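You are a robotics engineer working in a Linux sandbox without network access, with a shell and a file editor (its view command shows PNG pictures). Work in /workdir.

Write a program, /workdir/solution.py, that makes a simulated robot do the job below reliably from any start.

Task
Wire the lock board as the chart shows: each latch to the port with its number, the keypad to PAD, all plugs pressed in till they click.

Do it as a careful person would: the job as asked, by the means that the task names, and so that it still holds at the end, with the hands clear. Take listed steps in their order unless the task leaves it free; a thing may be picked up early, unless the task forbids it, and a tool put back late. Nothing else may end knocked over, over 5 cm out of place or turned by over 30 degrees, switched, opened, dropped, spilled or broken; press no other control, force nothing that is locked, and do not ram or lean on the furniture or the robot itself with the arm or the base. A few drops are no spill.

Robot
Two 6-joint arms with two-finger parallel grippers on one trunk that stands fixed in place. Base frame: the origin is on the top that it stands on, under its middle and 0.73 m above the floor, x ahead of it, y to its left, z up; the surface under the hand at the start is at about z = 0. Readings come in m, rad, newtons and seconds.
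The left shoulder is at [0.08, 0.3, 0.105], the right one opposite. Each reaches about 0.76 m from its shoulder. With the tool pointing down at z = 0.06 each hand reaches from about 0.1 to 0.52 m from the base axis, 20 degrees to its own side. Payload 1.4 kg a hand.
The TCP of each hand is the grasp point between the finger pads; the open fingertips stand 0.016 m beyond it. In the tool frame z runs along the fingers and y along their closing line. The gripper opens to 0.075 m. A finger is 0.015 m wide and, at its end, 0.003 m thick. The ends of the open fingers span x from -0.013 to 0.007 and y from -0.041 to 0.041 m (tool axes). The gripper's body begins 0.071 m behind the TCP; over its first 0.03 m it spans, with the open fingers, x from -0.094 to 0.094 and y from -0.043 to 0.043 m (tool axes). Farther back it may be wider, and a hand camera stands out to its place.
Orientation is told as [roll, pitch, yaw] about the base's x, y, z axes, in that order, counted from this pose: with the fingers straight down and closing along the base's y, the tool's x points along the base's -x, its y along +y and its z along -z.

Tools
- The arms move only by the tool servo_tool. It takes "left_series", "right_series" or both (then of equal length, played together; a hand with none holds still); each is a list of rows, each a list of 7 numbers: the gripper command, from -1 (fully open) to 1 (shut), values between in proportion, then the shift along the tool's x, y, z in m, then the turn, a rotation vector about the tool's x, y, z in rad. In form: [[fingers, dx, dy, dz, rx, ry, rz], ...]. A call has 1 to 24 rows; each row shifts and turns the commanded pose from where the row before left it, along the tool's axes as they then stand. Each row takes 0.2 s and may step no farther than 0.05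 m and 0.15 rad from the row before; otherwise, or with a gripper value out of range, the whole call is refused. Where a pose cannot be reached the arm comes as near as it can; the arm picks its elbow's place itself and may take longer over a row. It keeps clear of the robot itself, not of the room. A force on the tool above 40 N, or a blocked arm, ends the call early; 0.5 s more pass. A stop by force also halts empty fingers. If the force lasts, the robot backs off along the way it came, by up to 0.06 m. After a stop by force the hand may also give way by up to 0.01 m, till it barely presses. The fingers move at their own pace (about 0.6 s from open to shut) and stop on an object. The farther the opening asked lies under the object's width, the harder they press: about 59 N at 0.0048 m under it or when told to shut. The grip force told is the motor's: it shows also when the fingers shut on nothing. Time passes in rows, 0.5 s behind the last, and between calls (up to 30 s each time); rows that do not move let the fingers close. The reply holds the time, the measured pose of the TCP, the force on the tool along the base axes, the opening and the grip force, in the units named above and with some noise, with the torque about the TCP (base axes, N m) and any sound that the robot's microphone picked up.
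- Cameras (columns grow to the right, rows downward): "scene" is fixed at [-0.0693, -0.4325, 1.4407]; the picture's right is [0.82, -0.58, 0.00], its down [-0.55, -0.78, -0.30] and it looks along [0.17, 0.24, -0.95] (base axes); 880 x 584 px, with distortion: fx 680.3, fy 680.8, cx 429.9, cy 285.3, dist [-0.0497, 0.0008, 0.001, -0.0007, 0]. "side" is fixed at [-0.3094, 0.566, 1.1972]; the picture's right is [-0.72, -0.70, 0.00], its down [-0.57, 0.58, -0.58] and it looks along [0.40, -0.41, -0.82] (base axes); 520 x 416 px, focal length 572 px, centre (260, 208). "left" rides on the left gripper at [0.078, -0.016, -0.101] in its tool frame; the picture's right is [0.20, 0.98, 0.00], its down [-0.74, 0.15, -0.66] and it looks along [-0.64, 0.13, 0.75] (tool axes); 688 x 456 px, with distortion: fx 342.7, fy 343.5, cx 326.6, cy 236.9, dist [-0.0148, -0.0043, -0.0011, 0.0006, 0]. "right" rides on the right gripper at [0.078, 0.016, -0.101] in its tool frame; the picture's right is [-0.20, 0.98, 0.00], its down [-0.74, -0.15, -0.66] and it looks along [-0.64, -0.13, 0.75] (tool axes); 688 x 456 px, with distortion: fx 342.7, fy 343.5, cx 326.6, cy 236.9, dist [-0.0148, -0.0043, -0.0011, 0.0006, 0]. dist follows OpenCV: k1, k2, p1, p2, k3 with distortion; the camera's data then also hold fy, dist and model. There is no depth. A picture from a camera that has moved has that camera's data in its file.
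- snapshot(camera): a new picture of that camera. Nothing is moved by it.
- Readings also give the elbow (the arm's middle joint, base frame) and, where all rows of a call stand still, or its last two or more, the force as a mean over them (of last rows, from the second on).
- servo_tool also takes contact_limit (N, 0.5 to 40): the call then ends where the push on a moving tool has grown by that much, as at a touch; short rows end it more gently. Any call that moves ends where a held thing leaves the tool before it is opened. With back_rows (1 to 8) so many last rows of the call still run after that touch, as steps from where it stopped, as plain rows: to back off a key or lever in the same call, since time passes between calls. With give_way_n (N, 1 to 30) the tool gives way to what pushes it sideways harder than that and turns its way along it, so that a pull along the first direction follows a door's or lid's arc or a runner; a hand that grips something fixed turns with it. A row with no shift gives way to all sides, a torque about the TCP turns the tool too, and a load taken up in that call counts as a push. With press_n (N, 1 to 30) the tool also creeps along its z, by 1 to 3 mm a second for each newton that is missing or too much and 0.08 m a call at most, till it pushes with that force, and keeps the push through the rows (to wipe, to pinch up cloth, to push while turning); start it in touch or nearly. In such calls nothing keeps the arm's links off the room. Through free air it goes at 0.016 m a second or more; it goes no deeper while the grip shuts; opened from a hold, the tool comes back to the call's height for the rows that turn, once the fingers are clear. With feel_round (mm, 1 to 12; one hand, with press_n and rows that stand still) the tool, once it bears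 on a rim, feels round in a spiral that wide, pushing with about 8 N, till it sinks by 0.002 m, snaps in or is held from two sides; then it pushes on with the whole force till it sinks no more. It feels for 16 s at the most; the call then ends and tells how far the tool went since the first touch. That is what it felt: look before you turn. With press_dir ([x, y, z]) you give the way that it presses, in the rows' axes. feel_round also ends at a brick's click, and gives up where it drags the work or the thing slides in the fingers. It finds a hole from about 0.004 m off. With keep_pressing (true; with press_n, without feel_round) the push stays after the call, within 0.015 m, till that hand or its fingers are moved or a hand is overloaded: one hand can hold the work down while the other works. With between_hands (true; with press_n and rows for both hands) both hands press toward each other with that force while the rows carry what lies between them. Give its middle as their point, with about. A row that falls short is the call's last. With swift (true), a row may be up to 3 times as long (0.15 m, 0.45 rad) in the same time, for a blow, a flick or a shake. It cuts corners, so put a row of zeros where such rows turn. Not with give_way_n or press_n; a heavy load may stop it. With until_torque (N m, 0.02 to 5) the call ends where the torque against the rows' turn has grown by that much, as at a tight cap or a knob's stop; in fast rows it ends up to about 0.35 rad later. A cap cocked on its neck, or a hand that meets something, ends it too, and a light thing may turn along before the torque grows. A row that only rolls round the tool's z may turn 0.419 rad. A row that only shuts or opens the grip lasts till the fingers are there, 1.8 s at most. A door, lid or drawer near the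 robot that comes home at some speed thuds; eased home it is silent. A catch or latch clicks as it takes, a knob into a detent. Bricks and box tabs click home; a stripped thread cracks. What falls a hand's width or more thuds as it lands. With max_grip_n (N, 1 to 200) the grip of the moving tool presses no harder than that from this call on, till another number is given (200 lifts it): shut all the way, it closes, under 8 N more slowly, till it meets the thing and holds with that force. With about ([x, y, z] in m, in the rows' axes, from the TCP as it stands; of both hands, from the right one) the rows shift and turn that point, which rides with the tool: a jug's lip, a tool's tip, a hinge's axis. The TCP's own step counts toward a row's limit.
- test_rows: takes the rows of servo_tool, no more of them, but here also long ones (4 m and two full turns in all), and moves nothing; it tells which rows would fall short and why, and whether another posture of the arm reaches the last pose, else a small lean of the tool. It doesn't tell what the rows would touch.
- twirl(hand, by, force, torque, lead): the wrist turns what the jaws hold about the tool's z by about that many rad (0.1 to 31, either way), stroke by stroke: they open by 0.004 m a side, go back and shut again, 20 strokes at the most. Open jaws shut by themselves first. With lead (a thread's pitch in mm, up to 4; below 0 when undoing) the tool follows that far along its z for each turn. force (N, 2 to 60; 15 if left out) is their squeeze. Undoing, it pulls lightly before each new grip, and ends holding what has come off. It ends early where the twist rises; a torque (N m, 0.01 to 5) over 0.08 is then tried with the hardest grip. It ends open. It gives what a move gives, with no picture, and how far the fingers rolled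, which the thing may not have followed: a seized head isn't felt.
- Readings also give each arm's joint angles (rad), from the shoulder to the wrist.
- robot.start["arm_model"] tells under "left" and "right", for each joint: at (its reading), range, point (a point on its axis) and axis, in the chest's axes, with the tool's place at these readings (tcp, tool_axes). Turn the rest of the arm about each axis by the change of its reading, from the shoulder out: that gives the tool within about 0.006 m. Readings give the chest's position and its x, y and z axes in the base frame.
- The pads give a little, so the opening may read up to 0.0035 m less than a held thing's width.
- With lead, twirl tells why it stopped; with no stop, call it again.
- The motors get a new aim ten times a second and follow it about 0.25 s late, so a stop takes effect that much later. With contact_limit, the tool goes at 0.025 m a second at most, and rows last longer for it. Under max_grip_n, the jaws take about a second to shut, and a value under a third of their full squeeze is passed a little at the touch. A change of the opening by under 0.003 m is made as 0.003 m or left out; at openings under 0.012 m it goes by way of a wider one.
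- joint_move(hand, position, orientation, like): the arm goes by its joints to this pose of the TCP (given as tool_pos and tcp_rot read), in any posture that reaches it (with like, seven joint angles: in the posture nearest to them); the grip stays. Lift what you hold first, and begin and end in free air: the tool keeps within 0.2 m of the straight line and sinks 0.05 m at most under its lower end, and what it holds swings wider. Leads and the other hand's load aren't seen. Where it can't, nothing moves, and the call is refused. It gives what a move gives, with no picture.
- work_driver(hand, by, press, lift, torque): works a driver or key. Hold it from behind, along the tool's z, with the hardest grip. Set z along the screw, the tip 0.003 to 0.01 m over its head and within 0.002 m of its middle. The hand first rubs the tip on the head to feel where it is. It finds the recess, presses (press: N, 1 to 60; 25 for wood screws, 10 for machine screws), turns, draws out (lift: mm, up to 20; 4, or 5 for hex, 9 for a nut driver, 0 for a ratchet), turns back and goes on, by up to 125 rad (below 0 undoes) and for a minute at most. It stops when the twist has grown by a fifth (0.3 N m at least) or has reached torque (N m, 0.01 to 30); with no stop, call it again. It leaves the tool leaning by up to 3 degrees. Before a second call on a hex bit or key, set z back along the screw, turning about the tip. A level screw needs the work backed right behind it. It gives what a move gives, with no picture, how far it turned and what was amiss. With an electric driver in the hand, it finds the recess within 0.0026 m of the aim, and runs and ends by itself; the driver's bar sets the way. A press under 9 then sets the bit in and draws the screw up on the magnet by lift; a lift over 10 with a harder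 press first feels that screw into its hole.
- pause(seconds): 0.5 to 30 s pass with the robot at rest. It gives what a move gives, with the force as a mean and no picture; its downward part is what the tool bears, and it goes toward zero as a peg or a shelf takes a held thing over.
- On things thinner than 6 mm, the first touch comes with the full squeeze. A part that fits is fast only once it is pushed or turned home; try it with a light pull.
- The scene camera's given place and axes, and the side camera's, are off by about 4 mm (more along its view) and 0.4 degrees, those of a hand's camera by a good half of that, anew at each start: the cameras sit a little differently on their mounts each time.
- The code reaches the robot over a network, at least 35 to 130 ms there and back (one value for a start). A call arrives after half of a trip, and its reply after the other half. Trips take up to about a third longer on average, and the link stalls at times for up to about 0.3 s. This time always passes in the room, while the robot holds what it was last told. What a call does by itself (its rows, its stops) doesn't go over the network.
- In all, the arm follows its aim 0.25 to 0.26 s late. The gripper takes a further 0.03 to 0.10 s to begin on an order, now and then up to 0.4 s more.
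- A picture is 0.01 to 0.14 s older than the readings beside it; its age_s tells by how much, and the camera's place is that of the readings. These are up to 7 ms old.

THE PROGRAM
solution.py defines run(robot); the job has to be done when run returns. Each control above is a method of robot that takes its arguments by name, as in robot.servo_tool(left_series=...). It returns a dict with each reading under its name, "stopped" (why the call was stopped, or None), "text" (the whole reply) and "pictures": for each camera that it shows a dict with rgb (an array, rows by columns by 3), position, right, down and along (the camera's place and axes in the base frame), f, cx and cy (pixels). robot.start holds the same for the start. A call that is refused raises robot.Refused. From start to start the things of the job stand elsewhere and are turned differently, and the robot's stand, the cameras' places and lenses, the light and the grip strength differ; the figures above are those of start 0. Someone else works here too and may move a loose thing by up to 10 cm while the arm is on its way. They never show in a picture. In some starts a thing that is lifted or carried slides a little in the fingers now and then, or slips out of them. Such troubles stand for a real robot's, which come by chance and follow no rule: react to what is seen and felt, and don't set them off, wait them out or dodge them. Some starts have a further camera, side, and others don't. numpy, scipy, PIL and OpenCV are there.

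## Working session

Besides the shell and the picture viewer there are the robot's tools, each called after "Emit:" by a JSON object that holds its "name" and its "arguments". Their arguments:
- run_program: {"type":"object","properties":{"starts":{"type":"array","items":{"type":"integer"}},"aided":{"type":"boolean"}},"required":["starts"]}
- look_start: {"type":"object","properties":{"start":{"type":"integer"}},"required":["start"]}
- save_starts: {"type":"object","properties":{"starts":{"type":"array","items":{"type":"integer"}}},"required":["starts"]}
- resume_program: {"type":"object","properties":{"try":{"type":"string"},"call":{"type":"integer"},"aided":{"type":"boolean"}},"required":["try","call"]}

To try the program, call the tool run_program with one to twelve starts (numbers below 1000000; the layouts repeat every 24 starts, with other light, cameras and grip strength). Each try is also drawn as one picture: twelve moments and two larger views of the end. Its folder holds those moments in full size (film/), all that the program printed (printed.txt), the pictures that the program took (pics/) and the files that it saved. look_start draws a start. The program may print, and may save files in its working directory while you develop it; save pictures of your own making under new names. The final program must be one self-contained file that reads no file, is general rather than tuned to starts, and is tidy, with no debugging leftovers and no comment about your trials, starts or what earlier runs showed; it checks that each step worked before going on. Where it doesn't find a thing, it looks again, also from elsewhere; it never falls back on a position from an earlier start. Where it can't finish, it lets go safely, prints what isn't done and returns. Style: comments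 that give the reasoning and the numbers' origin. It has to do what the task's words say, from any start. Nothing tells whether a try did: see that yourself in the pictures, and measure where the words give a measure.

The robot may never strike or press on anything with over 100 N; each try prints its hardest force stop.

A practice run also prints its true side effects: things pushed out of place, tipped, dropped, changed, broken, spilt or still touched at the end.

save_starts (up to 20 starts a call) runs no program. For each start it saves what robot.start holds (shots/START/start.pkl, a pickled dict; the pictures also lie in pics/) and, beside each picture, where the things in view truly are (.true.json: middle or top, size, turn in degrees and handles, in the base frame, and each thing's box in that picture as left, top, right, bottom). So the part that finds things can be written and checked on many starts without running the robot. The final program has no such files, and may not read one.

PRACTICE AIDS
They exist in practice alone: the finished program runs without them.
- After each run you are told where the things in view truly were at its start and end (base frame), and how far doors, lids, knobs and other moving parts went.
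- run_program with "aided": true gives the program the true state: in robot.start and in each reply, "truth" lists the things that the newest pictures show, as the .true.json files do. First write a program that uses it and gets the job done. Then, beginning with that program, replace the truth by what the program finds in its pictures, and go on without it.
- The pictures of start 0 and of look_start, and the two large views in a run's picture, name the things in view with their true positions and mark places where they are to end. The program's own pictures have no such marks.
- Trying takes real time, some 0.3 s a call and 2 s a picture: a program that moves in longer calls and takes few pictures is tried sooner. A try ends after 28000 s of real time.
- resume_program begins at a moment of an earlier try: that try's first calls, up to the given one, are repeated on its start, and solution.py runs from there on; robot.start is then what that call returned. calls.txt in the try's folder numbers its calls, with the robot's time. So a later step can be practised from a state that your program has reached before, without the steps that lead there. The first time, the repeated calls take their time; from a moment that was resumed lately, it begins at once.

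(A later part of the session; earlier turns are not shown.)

View /workdir/dev/t.png

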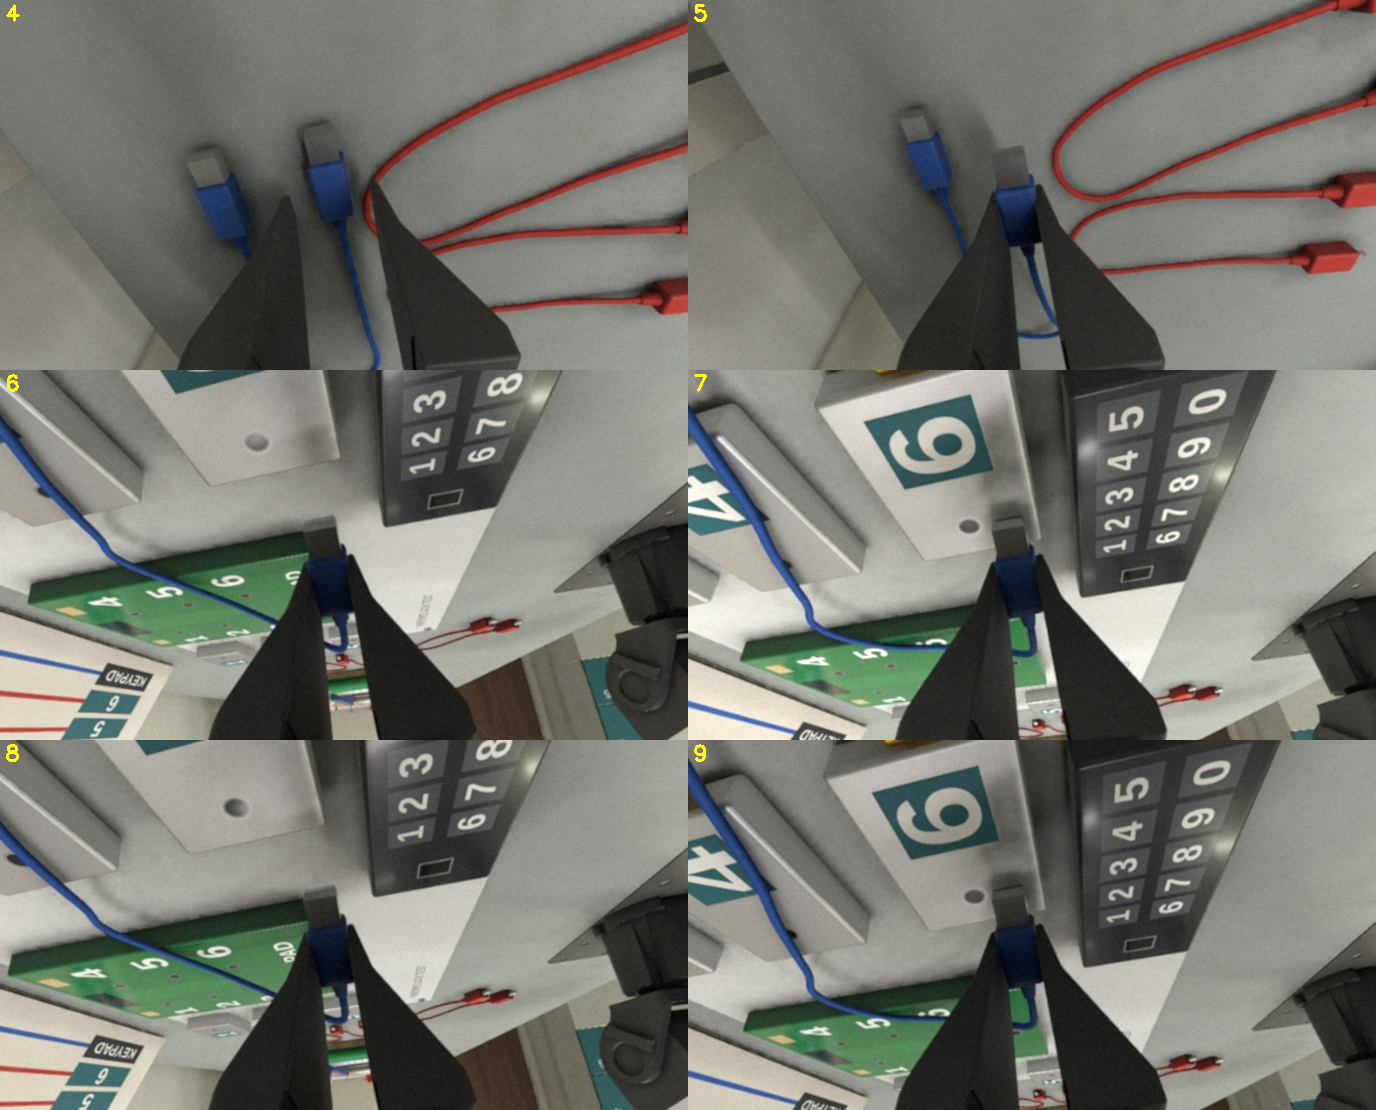

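```bash
cd /workdir; wc -l src/*.py dev/*.py; cat src/10_base.py src/20_plate.py
```

```text
   135 src/10_base.py
   289 src/20_plate.py
   247 src/30_plug.py
    58 src/35_fingers.py
   213 src/40_arm.py
   158 src/50_room.py
   161 src/60_plan.py
   399 src/70_job.py
     4 src/90_run.py
    18 dev/cam0.py
   150 dev/dbg.py
    18 dev/e1.py
    23 dev/e2.py
     9 dev/ed.py
    27 dev/env.py
    24 dev/fing0.py
    44 dev/fitdig.py
    12 dev/grid.py
    54 dev/h1.py
    71 dev/h2.py
    35 dev/h3.py
    15 dev/h4.py
    24 dev/h5.py
    13 dev/h6.py
    17 dev/j1.py
     7 dev/j2.py
     6 dev/join.py
    15 dev/kin.py
    83 dev/lib0.py
    12 dev/mk.py
    13 dev/mont.py
    20 dev/mont2.py
    14 dev/o1.py
     3 dev/o2.py
    17 dev/o3.py
     8 dev/o4.py
    12 dev/o5.py
    14 dev/o6.py
    12 dev/o7.py
   176 dev/old_30_plug.py
    15 dev/orth.py
    26 dev/orth2.py
    21 dev/orth3.py
    33 dev/p1.py
    30 dev/p2.py
    81 dev/plate0.py
    72 dev/plug0.py
    52 dev/sfm.py
     8 dev/stack.py
    17 dev/sv.py
    12 dev/t1.py
    18 dev/t2.py
    13 dev/t3.py
    21 dev/t4.py
     6 dev/t5.py
    44 dev/x1.py
    28 dev/x10.py
    37 dev/x2.py
    30 dev/x3.py
    28 dev/x4.py
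    33 dev/x5.py
    36 dev/x6.py
    19 dev/x7.py
    41 dev/x8.py
    55 dev/x9.py
    59 dev/x_common.py
    12 dev/z.py
  3477 total
import copy
import itertools

import cv2
import numpy as np
from scipy.ndimage import map_coordinates
from scipy.spatial.distance import cdist
from scipy.spatial.transform import Rotation

# ---------------------------------------------------------------------------
# Rotations and the arms' kinematics
# ---------------------------------------------------------------------------

UP = np.array([0.0, 0.0, 1.0])
TOOL_DOWN = np.diag([-1.0, 1.0, -1.0])    # tool axes at roll = pitch = yaw = 0
SIDE = {"left": 1, "right": -1}

# Joint ranges and link sizes are those of robot.start["arm_model"]; the third joint is a dummy.
# The elbow is straight at 0.24 rad, where the arm loses its hold on the tool, so it stays bent.
Q_LOW = np.array([-2.583, -1.536, -1.0, 0.4, -1.536, 0.035, -2.059])
Q_HIGH = np.array([3.019, 2.059, 1.0, 3.054, 1.536, 3.107, 2.059])
UPPER_ARM = 0.264
FOREARM = np.array([0.245, 0.0, 0.06])
WRIST_DROP = 0.074                        # from the wrist's pitch axis to its yaw axis
WRIST_TO_TCP = np.array([0.044, 0.0, 0.1663])


def rot_x(a):
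    c, s = np.cos(a), np.sin(a)
    return np.array([[1, 0, 0], [0, c, -s], [0, s, c]])


def rot_y(a):
    c, s = np.cos(a), np.sin(a)
    return np.array([[c, 0, s], [0, 1, 0], [-s, 0, c]])


def rot_z(a):
    c, s = np.cos(a), np.sin(a)
    return np.array([[c, -s, 0], [s, c, 0], [0, 0, 1]])


def rot(vector):
    return cv2.Rodrigues(np.array(vector, float))[0]


def rot_vector(R):
    return Rotation.from_matrix(R).as_rotvec()


def norm(v):
    return float(np.linalg.norm(v))


def first(option):
    return option[0]


def wrap(angle):
    return (angle + np.pi) % (2 * np.pi) - np.pi


def heading(angle):
    return np.array([np.cos(angle), np.sin(angle), 0.0])


def tool_axes(facing, tilt=0.0):
    """Fingers down, the camera's side of the hand toward the heading `facing`.

    A positive tilt swings the fingertips toward that heading and so raises the camera.
    """
    return rot_z(facing + np.pi) @ rot_y(tilt) @ TOOL_DOWN


def facing_of(R):
    return np.arctan2(R[0, 1], -R[1, 1])


def arm_base(hand):
    return np.array([0.06, 0.3 * SIDE[hand], 0.105])


def forward(hand, q):
    """TCP, tool axes and the joints' centres (shoulder, elbow, wrist pitch, wrist yaw)."""
    s = SIDE[hand]
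    turn = rot_z(-s * q[0])
    fore = q[1] + q[3] - np.pi / 2
    wrist = turn @ rot_y(fore + q[4] - np.pi / 2)
    shoulder = arm_base(hand) + 0.02 * turn[:, 0]
    elbow = shoulder + turn @ rot_y(q[1])[:, 2] * UPPER_ARM
    pitch = elbow + turn @ rot_y(fore) @ FOREARM
    yaw = pitch - WRIST_DROP * wrist[:, 2]
    R = wrist @ rot_x(s * (q[5] - np.pi / 2)) @ rot_z(s * q[6]) @ TOOL_DOWN
    return yaw + R @ WRIST_TO_TCP, R, (shoulder, elbow, pitch, yaw)


def inverse(hand, p, R):
    """Joint angles (elbow up) for a pose, whatever their ranges; None if the arm is too short."""
    s = SIDE[hand]
    w = p - R @ WRIST_TO_TCP - arm_base(hand)
    azimuth = np.arctan2(w[1], w[0])
    M = rot_z(-azimuth) @ R @ TOOL_DOWN
    pitch = np.arctan2(M[0, 2], M[2, 2])
    u = np.hypot(w[0], w[1]) + WRIST_DROP * np.sin(pitch) - 0.02
    v = w[2] + WRIST_DROP * np.cos(pitch)
    a, b, d = UPPER_ARM, norm(FOREARM), np.hypot(u, v)
    if not 0.05 < d < a + b - 0.001:
        return None
    q1 = np.arctan2(u, v) - np.arccos((a * a + d * d - b * b) / (2 * a * d))
    q3 = np.pi - np.arccos((a * a + b * b - d * d) / (2 * a * b)) + np.arctan2(FOREARM[2], FOREARM[0])
    return np.array([-s * azimuth, q1, 0.0, q3, pitch + np.pi - q1 - q3,
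                     np.pi / 2 - s * np.arcsin(M[1, 2]), s * np.arctan2(M[1, 0], M[1, 1])])


def joint_margin(q):
    return -1.0 if q is None else float(np.minimum(q - Q_LOW, Q_HIGH - q).min())


def slope(function, x, step):
    """Jacobian by central differences; `step` is one number or one for each unknown."""
    step = np.broadcast_to(step, len(x))
    return np.array([(function(x + d) - function(x - d)) / (2 * h) for d, h in zip(np.diag(step), step)]).T


def robust_fit(misfit, x0, spread, scale, start=None, rounds=6):
    """Gauss-Newton fit of x, a priori x0 +- spread, in which misfits beyond `scale` fade out."""
    x = np.array(x0 if start is None else start, float)
    spread = np.asarray(spread, float)
    for _ in range(rounds):
        e, J = misfit(x), slope(misfit, x, spread * 0.02) * spread
        w = 1 / (scale ** 2 + e ** 2)
        x += spread * np.linalg.solve(J.T @ (J * w[:, None]) + np.eye(len(x)), -J.T @ (w * e) - (x - x0) / spread)
    return x


# ---------------------------------------------------------------------------
# Pictures
# ---------------------------------------------------------------------------

class View:
    """A picture with its lens and the camera's pose (columns of R: right, down, along)."""

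    def __init__(self, picture):
        self.rgb = np.ascontiguousarray(picture["rgb"])
        self.f = picture["f"]
        self.K = np.array([[self.f, 0, picture["cx"]], [0, picture.get("fy", self.f), picture["cy"]], [0, 0, 1.0]])
        self.dist = np.array(picture.get("dist", np.zeros(5)), float)
        u, _, vt = np.linalg.svd(np.array([picture[k] for k in ("right", "down", "along")]).T)
        self.R, self.t = u @ vt, np.array(picture["position"], float)
        self.free = np.ones(self.rgb.shape[:2], np.float32)     # 0 where the hand hides the room
        self.cues = {}

    def seen_from(self, pose):
        view = copy.copy(self)
        view.R, view.t = pose
        return view

    def project(self, points, pose=None):
        R, t = pose or (self.R, self.t)
        Q = (np.asarray(points, float) - t) @ R
        z = np.maximum(Q[..., 2], 1e-3)
        x, y = np.clip(Q[..., 0] / z, -1.6, 1.6), np.clip(Q[..., 1] / z, -1.6, 1.6)
        k1, k2, p1, p2, k3 = self.dist
        r = x * x + y * y
        g = 1 + r * (k1 + r * (k2 + r * k3))
        uv = np.stack([self.K[0, 0] * (x * g + 2 * p1 * x * y + p2 * (r + 2 * x * x)) + self.K[0, 2],
                       self.K[1, 1] * (y * g + p1 * (r + 2 * y * y) + 2 * p2 * x * y) + self.K[1, 2]], -1)
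        uv[Q[..., 2] < 1e-3] = -1e3
        return uv

    def rays(self, pixels):
        flat = cv2.undistortPoints(np.array(pixels, float).reshape(-1, 1, 2), self.K, self.dist).reshape(-1, 2)
        return np.c_[flat, np.ones(len(flat))] @ self.R.T

    def sample(self, image, points):
        return cv2.remap(image, self.project(points).astype(np.float32), None, cv2.INTER_LINEAR)

    def free_at(self, pixels):
        return map_coordinates(self.free, [pixels[:, 1], pixels[:, 0]], order=0) > 0.5

    def shows(self, points):
        return self.free_at(self.project(np.reshape(points, (-1, 3))))

    def balanced(self):
        """The picture without its colour cast: bench and plate, which fill most of it, are grey."""
        if "grey" not in self.cues:
            image = cv2.GaussianBlur(self.rgb.astype(np.float32), (0, 0), 0.6)
            some = image[::6, ::6].reshape(-1, 3)
            level = some.mean(1)
            grey = some[(level > 60) & (np.ptp(some, axis=1) < 0.25 * level)]
            if len(grey) > 50:
                image /= np.median(grey / grey.mean(1, keepdims=True), 0)
            self.cues["grey"] = image
        return self.cues["grey"]

    def colour(self, kind):
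        """+1 on red or blue, -1 off it, 0 where the hand hides the room."""
        if kind not in self.cues:
            share = colour_share(cv2.GaussianBlur(self.balanced(), (0, 0), 0.6), kind)
            self.cues[kind] = np.clip((share - 0.25) / 0.1, -1, 1)
        return np.where(self.free > 0, self.cues[kind], np.maximum(self.cues[kind], 0))


def colour_share(rgb, kind):
    """How red or blue a colour is, whatever the light; the last terms cancel yellow and teal."""
    r, g, b = np.moveaxis(rgb, -1, 0)
    if kind == "red":
        return (r - g - np.maximum(g - b - 4, 0)) / (r + 7)
    return 1.6 * (b - g - 0.5 * np.maximum(2 * g - r - b, 0)) / (b + 7)


def hull(pixels):
    return cv2.convexHull(pixels.astype(np.float32), clockwise=False)[:, 0].astype(float)


def outside(polygon, pixels):
    """Distance of pixels outside a convex polygon; negative within."""
    edge = np.roll(polygon, -1, 0) - polygon
    normal = np.c_[edge[:, 1], -edge[:, 0]] / (np.linalg.norm(edge, axis=1)[:, None] + 1e-9)
    return (pixels @ normal.T - (polygon * normal).sum(1)).max(1)


def along_outline(polygon, spacing, corner):
    """Points along a convex polygon, `corner` pixels clear of its corners, with outward normals."""
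    rows = [np.zeros((0, 4))]
    for a, b in zip(polygon, np.roll(polygon, -1, 0)):
        length = norm(b - a)
        d = (b - a) / max(length, 1e-9)
        rows += [np.r_[a + s * d, d[1], -d[0]][None] for s in np.arange(corner, min(length, 400) - corner, spacing)]
    rows = np.vstack(rows)
    return rows[:, :2], rows[:, 2:]


def profiles(image, points, normals, steps, order=1):
    at = points[:, None] + normals[:, None] * steps[:, None]
    return map_coordinates(image, [at[..., 1], at[..., 0]], order=order)


def masked_match(image, mask, template, noise):
    """Normalised correlation over the unmasked pixels; 0 where most of the pattern is hidden."""
    def corr(a, b):
        return cv2.matchTemplate(a, b, cv2.TM_CCORR)

    T, I, ones = template - template.mean(), (image - image.mean()) * mask, np.ones_like(template)
    n, sum_i, sum_t = corr(mask, ones) + 1e-3, corr(I, ones), corr(mask, T)
    var_i = np.maximum(corr(I * I, ones) - sum_i ** 2 / n, 0)
    var_t = np.maximum(corr(mask, T * T) - sum_t ** 2 / n, 0)
    score = (corr(I, T) - sum_i * sum_t / n) / np.sqrt((var_i + n * noise ** 2) * var_t + 1e-3)
    return np.where(var_t > 0.55 * (T * T).sum(), score, 0)


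def peak(score):
    """Row and column of the maximum to a fraction of a pixel, and its height (0 on the rim)."""
    i, j = np.unravel_index(score.argmax(), score.shape)
    if not (0 < i < score.shape[0] - 1 and 0 < j < score.shape[1] - 1):
        return i, j, 0.0

    def vertex(a, b, c):
        return 0.5 * (a - c) / min(a - 2 * b + c, -1e-9)

    return i + vertex(*score[i - 1:i + 2, j]), j + vertex(*score[i, j - 1:j + 2]), score[i, j]


# ---------------------------------------------------------------------------
# The lock board
# ---------------------------------------------------------------------------
# Sizes in mm, measured on the part by photogrammetry. The origin lies midway between ports 2
# and 5, x toward the chart, y to the left. Board, latches and keypad end in one plane, TOP.

TOP = 0.018
PORT = {n: (42 - 42 * ((n - 1) % 3), 28 if n <= 3 else -28) for n in range(1, 7)}
LATCH = {n: (62 - 80 * ((n - 1) // 2), 150 if n % 2 else -150) for n in range(1, 7)}
PAD, KEYPAD = (-82, 0), (-165, -97)
# Boxes as centre x, y and half sizes.
PLATE_BOX = (-48, 0, 155, 225)
BOARD_BOX = (-9, 0, 95, 70)
KEYPAD_BOX = (-164.5, -135, 26.5, 55)
LATCH_BOX = {n: (x, 167 * np.sign(y), 26, 35) for n, (x, y) in LATCH.items()}
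# The print's letters as strokes (right, down) in hundredths of their height.
STROKES = {
    "1": [[-23, -27, 5, -41, 3, 41], [-23, 44, 28, 44]],
    "2": [[-24, -28, -14, -40, 3, -42, 18, -37, 24, -21, 17, -6, -16, 24, -28, 41, 26, 41]],
    "3": [[-24, -30, -12, -40, 3, -42, 19, -35, 23, -21, 9, -1, -3, -1, 10, -1, 25, 18, 20, 35, 1, 42,
           -16, 39, -26, 28]],
    "4": [[17, 45, 15, -44, -33, 22, 31, 25]],
    "5": [[22, -42, -21, -41, -23, -2, 3, -9, 20, -3, 27, 18, 19, 36, 3, 42, -13, 40, -25, 30]],
    "6": [[21, -33, 10, -41, -6, -41, -19, -31, -26, -5, -21, 27, -11, 39, 4, 42, 19, 35, 26, 18, 20, 0,
           7, -7, -17, -2, -22, 12]],
    "7": [[-23, -40, 24, -39, -1, 8, -9, 37]],
    "8": [[-5, -2, -14, -5, -22, -23, -16, -36, 0, -40, 15, -36, 23, -25, 12, -3, -15, 0, -25, 21, -18, 36,
           0, 41, 18, 36, 25, 20, 18, 6, 9, -3]],
    "9": [[-20, 32, -10, 38, 4, 39, 18, 30, 24, 9, 20, -26, 12, -37, -2, -40, -18, -35, -24, -17, -19, 0,
           -7, 7, 15, 3, 23, -12]],
    "0": [[-5, -39, -18, -31, -24, -1, -18, 33, 1, 41, 18, 32, 24, 2, 19, -30, 6, -39, -5, -39]],
    "P": [[-30, 40, -31, -41, 11, -40, 25, -33, 30, -19, 25, -1, 9, 6, -30, 7]],
    "A": [[-36, 41, 1, -46, 36, 42], [-24, 18, 24, 17]],
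    "D": [[-32, 39, -33, -40, 6, -39, 27, -26, 33, 1, 25, 28, 6, 39, -35, 39]],
}
MAP_X, MAP_Y, MAP_STEP = 130.0, 250.0, 0.4      # the drawing's upper left corner and pixel size


def draw_plate():
    """The plate seen from above, and its landmarks as boxes that each hold a distinct pattern."""
    fine = MAP_STEP / 3
    image = np.full((round(360 / fine), round(500 / fine), 3), 125, np.uint8)
    marks = []

    def pixel(x, y):
        return round((MAP_Y - y) / fine) + 1, round((MAP_X - x) / fine) + 1

    def box(x, y, a, b, colour):
        cv2.rectangle(image, pixel(x + a, y + b), pixel(x - a, y - b), colour, -1)

    def disc(x, y, radius, colour):
        cv2.circle(image, pixel(x, y), round(radius / fine), colour, -1)

    def letter(name, x, y, height):
        for s in STROKES[name]:
            line = [pixel(x - v * height / 100, y - u * height / 100) for u, v in zip(s[::2], s[1::2])]
            cv2.polylines(image, [np.array(line)], False, (225,) * 3, round(0.186 * height / fine))

    black = (38,) * 3
    box(*PLATE_BOX, (195,) * 3)
    box(*BOARD_BOX, (40, 115, 58))
    box(*KEYPAD_BOX, (45,) * 3)
    box(71.7, 0, 9.5, 19.6, black)                          # the chip
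    for s in (1, -1):
        box(73, 49 * s, 6, 6.9, (200, 175, 115))            # gold pads
        marks += [(73, 49 * s, 10, 11), (71.7, 12 * s, 12.5, 12)]
    for n in range(1, 7):
        raised = {1: 0.5, 4: 0.75}.get(n, 0.0)              # these two stand a little high
        x, y = PORT[n]
        disc(x, y, 3.9, (140,) * 3)
        disc(x, y, 3.1, black)
        letter(str(n), x + raised, 54 * np.sign(y) + 0.27, 20)
        marks += [(x, y, 7, 7), (x, 54 * np.sign(y), 13, 11)]
        x, y = LATCH[n]
        box(*LATCH_BOX[n], (175,) * 3)
        disc(x, y, 3.1, black)
        box(x, 184 * np.sign(y), 14.7, 11.7, (40, 95, 108))
        letter(str(n), x + raised, 184 * np.sign(y) + 0.2, 24.6)
        marks += [(x, y, 7, 7), (x, 184 * np.sign(y), 17.5, 14.5)]
    for x, y in (PAD, KEYPAD):
        box(x, y, 7.2, 5.3, (150,) * 3)
        box(x, y, 6.4, 4.5, black)
        marks.append((x, y, 10.5, 8.5))
    for name, y in zip("PAD", (-25.2, -34.6, -46.6)):
        letter(name, -82, y, 11.5)
    marks.append((-82, -36, 9, 19))
    for n, name in enumerate("1234567890"):
        x, y = -153.2 - 21.8 * (n // 5), -120.8 - 14.48 * (n % 5)
        box(x, y - 0.3, 8.4, 6.1, (75,) * 3)
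        letter(name, x, y, 9.4 if n < 6 else 10)
        marks.append((x, y, 9.5, 7))
    return cv2.resize(image, None, fx=1 / 3, fy=1 / 3, interpolation=cv2.INTER_AREA), marks


PLATE_MAP, MARKS = draw_plate()
MARK_MAP = cv2.GaussianBlur(PLATE_MAP[..., 1].astype(np.float32), (0, 0), 1.0)


class Plate:
    """Where the plate stands in the base frame."""

    def __init__(self, x, y, yaw):
        self.origin, self.yaw, self.R = np.array([x, y, TOP]), yaw, rot_z(yaw)

    def point(self, x, y, z=0.0):
        return self.origin + np.stack(np.broadcast_arrays(x, y, z), -1) @ self.R.T / 1000

    def local(self, points):
        return (points - self.origin) @ self.R * 1000

    def marks_in(self, view, reach):
        """The landmarks found within `reach` mm of where they are expected: points and pixels."""
        grey = view.rgb[..., 1].astype(np.float32)
        leads = np.maximum(view.colour("red"), view.colour("blue")) > 0.2
        free = view.free * (1 - cv2.dilate(leads.astype(np.float32), np.ones((5, 5))))
        points, pixels = [], []
        for x, y, a, b in MARKS:
            if not view.shows(self.point(x, y))[0]:
                continue
            i, j, a, b, n = (round(v / MAP_STEP) for v in (MAP_X - x, MAP_Y - y, a, b, reach))
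            rows, cols = np.mgrid[i - a - n:i + a + n + 1, j - b - n:j + b + n + 1]
            grid = self.point(MAP_X - rows * MAP_STEP, MAP_Y - cols * MAP_STEP)
            mask = (view.sample(free, grid) > 0.99).astype(np.float32)
            di, dj, score = peak(masked_match(view.sample(grey, grid), mask,
                                              MARK_MAP[i - a:i + a + 1, j - b:j + b + 1], 4.0))
            if score > 0.7:
                points.append(self.point(x, y))
                pixels.append(view.project(self.point(x - (di - n) * MAP_STEP, y - (dj - n) * MAP_STEP)))
        return np.reshape(points, (-1, 3)), np.reshape(pixels, (-1, 2))


def plate_pattern(rgb):
    """Greenness and lightness against the surroundings; both bear shade and exposure."""
    level = np.log(rgb.astype(np.float32) + 12)
    pattern = np.dstack([1.5 * np.maximum(level[..., 1] - level[..., 0] - 0.1, 0), level.mean(2)])
    return pattern - cv2.GaussianBlur(pattern, (0, 0), 6)


def search_plate(views, centre, reach, turns):
    """The best match of the whole plate within `reach` (x, y) of `centre`, and its score."""
    step = 2.0
    small = cv2.resize(PLATE_MAP, None, fx=MAP_STEP / step, fy=MAP_STEP / step, interpolation=cv2.INTER_AREA)
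    template = plate_pattern(small)
    n, m = (round(r * 1000 / step) for r in reach)
    rows, cols = np.mgrid[-n:small.shape[0] + n, -m:small.shape[1] + m]
    edge = (step - MAP_STEP) / 2
    best = None, -1.0
    for yaw in turns:
        guess = Plate(centre[0], centre[1], yaw)
        grid = guess.point(MAP_X - edge - rows * step, MAP_Y - edge - cols * step)
        score = 0
        for view in views:
            seen = cv2.erode((view.sample(view.free, grid) > 0.99).astype(np.float32), np.ones((5, 5)))
            pattern = plate_pattern(view.sample(cv2.GaussianBlur(view.balanced(), (0, 0), 0.8), grid))
            score = score + cv2.matchTemplate(pattern * seen[..., None], template, cv2.TM_CCORR_NORMED)
        i, j, top = peak(score / len(views))
        if top > best[1]:
            best = Plate(*guess.point((n - i) * step, (m - j) * step)[:2], yaw), top
    return best
```

```bash
cd /workdir; cat src/30_plug.py src/35_fingers.py
```

```text
# ---------------------------------------------------------------------------
# Plugs in pictures
# ---------------------------------------------------------------------------
# A pose is a pair (axes, place). A plug's own axes: z toward its nose, y across its wider side,
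# origin in the middle of its body.

CORNERS = np.array([[a, b, c] for a in (-1, 1) for b in (-1, 1) for c in (-1, 1)], float)


def ring(radius, z):
    a = np.arange(12) * np.pi / 6
    return np.c_[radius * np.cos(a), radius * np.sin(a), np.full(12, z)]


class PlugShape:
    """Body, strain relief, the cord's first bit and the nose as convex parts; sizes in mm."""

    def __init__(self, half, rounding, sleeve, nose):
        self.half, rounding, sleeve, nose = (np.array(v) / 1000 for v in (half, rounding, sleeve, nose))
        end = self.half[2]
        self.tip = end + nose[2]
        bulges = [b / norm(b) for b in (CORNERS[1:] + 1)]
        self.body = np.vstack([CORNERS * (self.half - rounding * (1 - b)) for b in bulges])
        self.sleeve = np.vstack([ring(sleeve[0], -end), ring(sleeve[1], -end - sleeve[3])])
        self.cord = np.vstack([ring(sleeve[2], -end - sleeve[3]), ring(sleeve[2], -end - sleeve[3] - 0.005)])
        self.nose = CORNERS * [nose[0], nose[1], nose[2] / 2] + [0, 0, end + nose[2] / 2]


SHAPE = {"red": PlugShape((7.0, 7.4, 13.0), 1.7, (4.3, 2.5, 1.75, 9.4), (2.4, 2.4, 9)),
         "blue": PlugShape((7.0, 7.4, 13.0), 1.7, (4.3, 2.5, 1.75, 9.4), (4, 6, 12))}


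def lying(x, y, yaw, z):
    """Pose of a plug that lies flat with its nose toward the heading `yaw`."""
    nose = heading(yaw)
    return np.array([UP, np.cross(nose, UP), nose]).T, np.array([x, y, z])


def placed(points, pose):
    return points @ pose[0].T + pose[1]


def outline_of(view, points, pose):
    return hull(view.project(placed(points, pose)))


def outline_points(view, shape, pose):
    """The plug's own points that draw its coloured outline, one a pixel, and their normals."""
    parts = shape.body, shape.sleeve, shape.cord
    pixels = [view.project(placed(part, pose)) for part in parts]
    order = [cv2.convexHull(p.astype(np.float32), returnPoints=False)[:, 0] for p in pixels]
    nose = outline_of(view, shape.nose, pose)
    points, normals = [], []
    for k, part in enumerate(parts):
        corners = pixels[k][order[k]]
        edge = np.roll(corners, -1, 0) - corners
        length = np.linalg.norm(edge, axis=1) + 1e-9
        s = np.arange(0, min(length.sum(), 400))
        i = np.searchsorted(np.cumsum(length), s)
        share = ((s - np.cumsum(length)[i]) / length[i] + 1)[:, None]
        at, normal = corners[i] + share * edge[i], np.c_[edge[i, 1], -edge[i, 0]] / length[i, None]
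        keep = np.min([outside(pixels[j][order[j]], at + 1.5 * normal) for j in range(3) if j != k], 0) > 0.4
        keep &= np.min([outside(pixels[j][order[j]], at) for j in range(3) if j != k], 0) > 0.4
        # Near the nose its face may or may not show, and the cord goes on beyond its first bit.
        point = part[order[k]][i] * (1 - share) + part[np.roll(order[k], -1)][i] * share
        keep &= point[:, 2] > shape.cord[:, 2].min() + 1e-4
        if pose[0][:, 2] @ (view.t - pose[1]) > shape.half[2]:
            keep &= outside(nose, at) > 1.5
        points.append(point[keep])
        normals.append(normal[keep])
    return np.vstack(points), np.vstack(normals)


def colour_edges(view, kind, pixels, normals, reach):
    """How far along the normals the colour ends, within `reach`, and where it clearly does."""
    steps = np.arange(-reach - 2.5, reach + 2.6, 0.5)
    at = (pixels[:, None] + normals[:, None] * steps[:, None]).astype(np.float32)
    rgb = cv2.remap(view.balanced(), at, None, cv2.INTER_LINEAR, borderMode=cv2.BORDER_REPLICATE)
    smooth = (rgb[:, :-2] + rgb[:, 1:-1] + rgb[:, 2:]) / 3
    inner, outer = smooth[:, :-8], smooth[:, 8:]
    share = colour_share(inner, kind)
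    ends = (colour_share(outer, kind) < 0.2) & ((share > 0.3) | (share > 0.08) & (outer.sum(2) > 2 * inner.sum(2)))
    level = np.log(rgb + 8)
    steep = np.linalg.norm(level[:, 3:-7] - level[:, 7:-3], axis=2) * ends
    n, i = np.arange(len(pixels)), steep.argmax(1)
    inner, outer = inner[n, i], outer[n, i]
    # The area under the blurred step tells where a sharp one would stand; blur mixes light,
    # which is the grey level to the power 2.2.
    contrast = inner ** 2.2 - outer ** 2.2
    across = rgb[n[:, None], i[:, None] + np.arange(1, 10)] ** 2.2 - outer[:, None] ** 2.2
    area = np.clip((across * contrast[:, None]).sum(2) / ((contrast ** 2).sum(1)[:, None] + 1), -0.2, 1.2).sum(1)
    offset = steps[i + 1] - 0.25 + 0.5 * area
    return offset, (steep[n, i] > 0.12) & (np.linalg.norm(inner - outer, axis=1) > 10) & (np.abs(offset) < reach + 0.5)


def plug_edges(view, kind, pose, reach):
    """Outline points, the pixels where they are seen and their normals; and how many were sought."""
    points, normals = outline_points(view, SHAPE[kind], pose)
    pixels = view.project(placed(points, pose))
    free = view.free_at(pixels) & view.free_at(pixels - 2 * normals)
    if not free.any():
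        return points[:0], pixels[:0], normals[:0], 0
    points, pixels, normals = points[free], pixels[free], normals[free]
    offset, found = colour_edges(view, kind, pixels, normals, reach)
    return points[found], (pixels + normals * offset[:, None])[found], normals[found], len(points)


def fit_plug(views, kind, pose_of, x0, spread, reaches, start=None, also=lambda pose: []):
    """Fit pose_of(x) to the plug's outline in the views; `also` adds misfits in units of their noise.

    Also gives the share of the outline that agrees.
    """
    x = np.array(x0 if start is None else start, float)
    for reach in reaches:
        seen = [plug_edges(view, kind, pose_of(x), reach) for view in views]
        if sum(len(s[0]) for s in seen) < 12:
            return x, 0.0

        def off_edges(x):
            pose = pose_of(x)
            return np.concatenate([((view.project(placed(points, pose)) - pixels) * normals).sum(1)
                                   for view, (points, pixels, normals, _) in zip(views, seen)])

        # Neighbouring points err alike, so each counts as a third of a measurement in noise.
        scale = 0.3 * reach
        x = robust_fit(lambda x: np.r_[off_edges(x), np.multiply(also(pose_of(x)), 3 * scale)],
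                       x0, np.divide(spread, 3), scale, x, 3)
    return x, np.exp(-0.5 * (off_edges(x) / 0.7) ** 2).sum() / sum(s[3] for s in seen)


def cover(view, kind, axes, places):
    """For many poses at once: coloured less uncoloured area under the plug, in square pixels."""
    half, mask = SHAPE[kind].half, view.colour(kind)
    to_camera = np.einsum("nij,ni->nj", axes, view.t - places)
    far = np.linalg.norm(to_camera, axis=1, keepdims=True)
    to_camera /= far
    grid = np.array([[1, a, b] for a in (-0.75, -0.25, 0.25, 0.75) for b in (-0.75, -0.25, 0.25, 0.75)])
    points, areas = [], []
    for k in range(3):                          # the three faces that are turned to the camera
        points.append(np.roll(grid, k, 1) * half * np.where(np.arange(3) == k, np.sign(to_camera), 1)[:, None])
        areas.append(np.abs(to_camera[:, k:k + 1]) * np.full(16, half.prod() / half[k] / 4))
    # Strain relief and cord count double, the nose against the colour: they tell the ends apart.
    z = np.array([-16, -19, -22, -26, -30, 17, 20]) / 1000
    area = 2 * np.array([22, 19, 16, 13, 13, -8, -8]) * 1e-6
    end_on = np.abs(to_camera[:, 2:])
    side_on = np.sqrt(1 - end_on ** 2)
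    points.append(np.broadcast_to(z[:, None] * UP, (len(axes), len(z), 3)))
    areas.append(area * side_on * ((np.abs(z) - half[2]) * side_on > half[0] * end_on))
    world = np.concatenate(points, 1) @ axes.transpose(0, 2, 1) + places[:, None]
    return (view.sample(mask, world) * np.hstack(areas)).sum(1) * (view.f / far[:, 0]) ** 2


def held_pose(x):
    """Pose in the tool frame from place (x, y, z) and the nose's angle toward the camera's side."""
    return rot_y(x[3]), np.asarray(x[:3], float)


def fit_held(view, kind, guess, reach):
    """The plug between the pads, within `reach` (m, m, rad) of the guess; the view is in tool axes."""
    grid = np.array([guess + [a * reach[0], 0, b * reach[1], c * reach[2]] for a in np.linspace(-1, 1, 11)
                     for b in np.linspace(-1, 1, 11) for c in np.linspace(-1, 1, 13)])
    score = cover(view, kind, Rotation.from_euler("y", grid[:, 3]).as_matrix(), grid[:, :3])
    angles = grid[:13, 3]
    fits = []
    for k in np.argsort(-score.reshape(-1, 13).max(0))[:3]:
        start = grid[k::13][score[k::13].argmax()]
        fits.append(fit_plug([view], kind, held_pose, guess * [1, 0, 1, 1], [reach[0], 0.0006, reach[1], reach[2]],
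                             (4, 2.5, 1.5), start))
    return max(fits, key=lambda fit: fit[1])


def attitudes():
    """Axes for every way a plug may stand, nose down first; its body is all but square."""
    return np.array([rot_z(2 * np.pi * k / n) @ rot_y(np.pi - np.radians(tilt)) @ rot_z(np.radians(roll))
                     for tilt, n in ((0, 1), (18, 6), (36, 12), (54, 16), (72, 20), (90, 24), (112, 16))
                     for k in range(n) for roll in (0, 30, 60)])


ATTITUDES = attitudes()
FLAT = np.array([lying(0, 0, yaw, 0)[0] for yaw in np.arange(32) * np.pi / 16])


class Plug:
    """A plug as seen: its pose, the share of its outline that agreed, and from how far."""

    def __init__(self, kind, pose, quality, far):
        self.kind, self.axes, self.place, self.quality, self.far = kind, pose[0], pose[1], quality, far
        self.pose, self.nose = pose, pose[0][:, 2]
        self.flat = abs(self.nose[2]) < 0.15
        self.spare, self.trouble = True, 0.0


def refine_plug(views, kind, pose, flat=False):
    """The plug near a guessed pose. One that lies flat can only turn about the vertical."""
    ray = pose[1] - views[-1].t
    far = norm(ray)
    frame = np.linalg.svd(ray[None])[2].T

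    def pose_of(x):
        return rot(x[3:]) @ pose[0], pose[1] + frame @ x[:3]

    lean = 0.03 if flat else 0.7
    x, quality = fit_plug(views, kind, pose_of, np.zeros(6), [0.1 * far, 0.02, 0.02, lean, lean, 0.7], (4, 2.5, 1.5),
                          also=lambda pose: [flat * (pose[1][2] - 0.007) / 0.004])
    # A plug that is largely hidden fits too easily.
    shown = views[-1].shows(placed(SHAPE[kind].body, pose_of(x))).mean()
    return Plug(kind, pose_of(x), quality * min(1.0, shown / 0.7), far)


def plug_at(view, kind, place):
    """The plug that best explains the coloured patch round the line of sight to `place`."""
    shifts = np.array([[a, b] for a in (-1, 0, 1) for b in (-1, 0, 1)]) @ view.R[:, :2].T * 0.003
    best = None
    for axes in (FLAT, ATTITUDES):
        score = cover(view, kind, np.repeat(axes, 9, 0), place + np.tile(shifts, (len(axes), 1))).reshape(-1, 9)
        left = score.max(1)
        for _ in range(1 if axes is FLAT else 4):
            k = left.argmax()
            plug = refine_plug([view], kind, (axes[k], place + shifts[score[k].argmax()]), axes is FLAT)
            # Lying flat is by far the likeliest, so another attitude must fit clearly better.
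            if best is None or plug.quality > best.quality + 0.05 * best.flat:
                best = plug
            left[axes[:, :, 2] @ axes[k, :, 2] > 0.93] = -np.inf
        if best.quality > 0.82:
            break
    return best


def plugs_in(view, kind, wanted=lambda place: True, level=0.012):
    """The plugs in a picture, sought where the colour is as thick as one at about that level."""
    depth = cv2.distanceTransform((view.colour(kind) > 0.2).astype(np.uint8), cv2.DIST_L2, 5)
    rows, cols = np.nonzero((depth >= cv2.dilate(depth, np.ones((7, 7)))) & (depth > 2.5))
    tried, found = [], []
    for k in np.argsort(-depth[rows, cols]):
        ray = view.rays([cols[k], rows[k]])[0]
        far = (level - view.t[2]) / min(ray[2], -1e-6)
        place = view.t + far * ray
        # A body is 5 to 10 mm from its middle to its outline, a cord 2 mm.
        if (ray[2] > -0.3 or not 0.0045 < depth[rows[k], cols[k]] * far / view.f < 0.015 or not wanted(place)
                or any(norm(place - other) < 0.012 for other in tried)):
            continue
        tried.append(place)
        plug = plug_at(view, kind, place)
        if plug.quality > 0.4:
            found.append(plug)
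    found.sort(key=lambda plug: -plug.quality)
    return [plug for k, plug in enumerate(found) if all(norm(plug.place - o.place) > 0.012 for o in found[:k])]
# ---------------------------------------------------------------------------
# The fingers in the hand's own picture
# ---------------------------------------------------------------------------

# A finger's cross-sections (z, x from, x to, y from, y to; y from its pad), fitted to its outline.
FINGER = np.array([[14.2, -5.5, 6.4, 0.0, 2.9],
                   [-12.9, -29.4, 6.7, 0.8, 7.5],
                   [-61.8, -62.4, 7.0, 4.3, 27.8]]) / 1000


def finger_parts(opening):
    return [np.array([[x, s * (opening / 2 + y), z]
                      for z, *xs, y0, y1 in FINGER[k:k + 2] for x in xs for y in (y0, y1)])
            for s in (1, -1) for k in (0, 1)]


def camera_mount(hand):
    """The hand camera's nominal axes and place in the tool frame, from the robot's data."""
    s = SIDE[hand]
    along = np.array([-0.6428, 0.1332 * s, 0.7544])
    right = np.array([0.2029 * s, 0.9792, 0.0])
    along /= norm(along)
    right -= along * (right @ along)
    right /= norm(right)
    return np.array([right, np.cross(along, right), along]).T, np.array([0.0782, -0.0162 * s, -0.1013])


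def finger_outlines(view, mount, opening):
    return [hull(view.project(part, mount)) for part in finger_parts(opening)]


def measure_mount(view, mount, opening):
    """The camera's true place on the hand, from the dark fingers' outline; None if unclear."""
    grey = cv2.GaussianBlur(view.rgb.astype(np.float32).max(2), (0, 0), 0.6)
    R, place = mount
    for reach in (14, 5, 2):
        outlines = finger_outlines(view, (R, place), opening)
        points, normals = (np.vstack(a) for a in zip(*(along_outline(o, 2.0, 1.0) for o in outlines)))
        # The model is good for the fingers' front halves, which lie above the picture's lower third.
        keep = (np.min([outside(o, points + normals) for o in outlines], 0) > 0.5) & (points[:, 1] < 290)
        steps = np.arange(-reach - 3, reach + 3.1, 0.5)
        edges = []
        for point, normal, v in zip(points[keep], normals[keep], profiles(grey, points[keep], normals[keep], steps)):
            rise = np.where(v[:-4] < 85, np.log(v[4:] + 5) - np.log(v[:-4] + 5), 0)
            i = rise[3:-4].argmax() + 5
            if v[i + 5] > 1.6 * v[i - 5] + 10:
                dark = 1 - np.clip((v[i - 4:i + 5] - v[i - 5]) / (v[i + 5] - v[i - 5]), 0, 1)
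                edges.append(point + normal * (steps[i - 4] - 0.25 + 0.5 * dark.sum()))
        if len(edges) < 100:
            return None

        def misfit(place):
            return np.min([outside(o, np.array(edges)) for o in finger_outlines(view, (R, place), opening)], 0)

        place = robust_fit(misfit, mount[1], [0.003] * 3, 0.25 * reach, place)
    return place if np.median(np.abs(misfit(place))) < 0.6 else None
```

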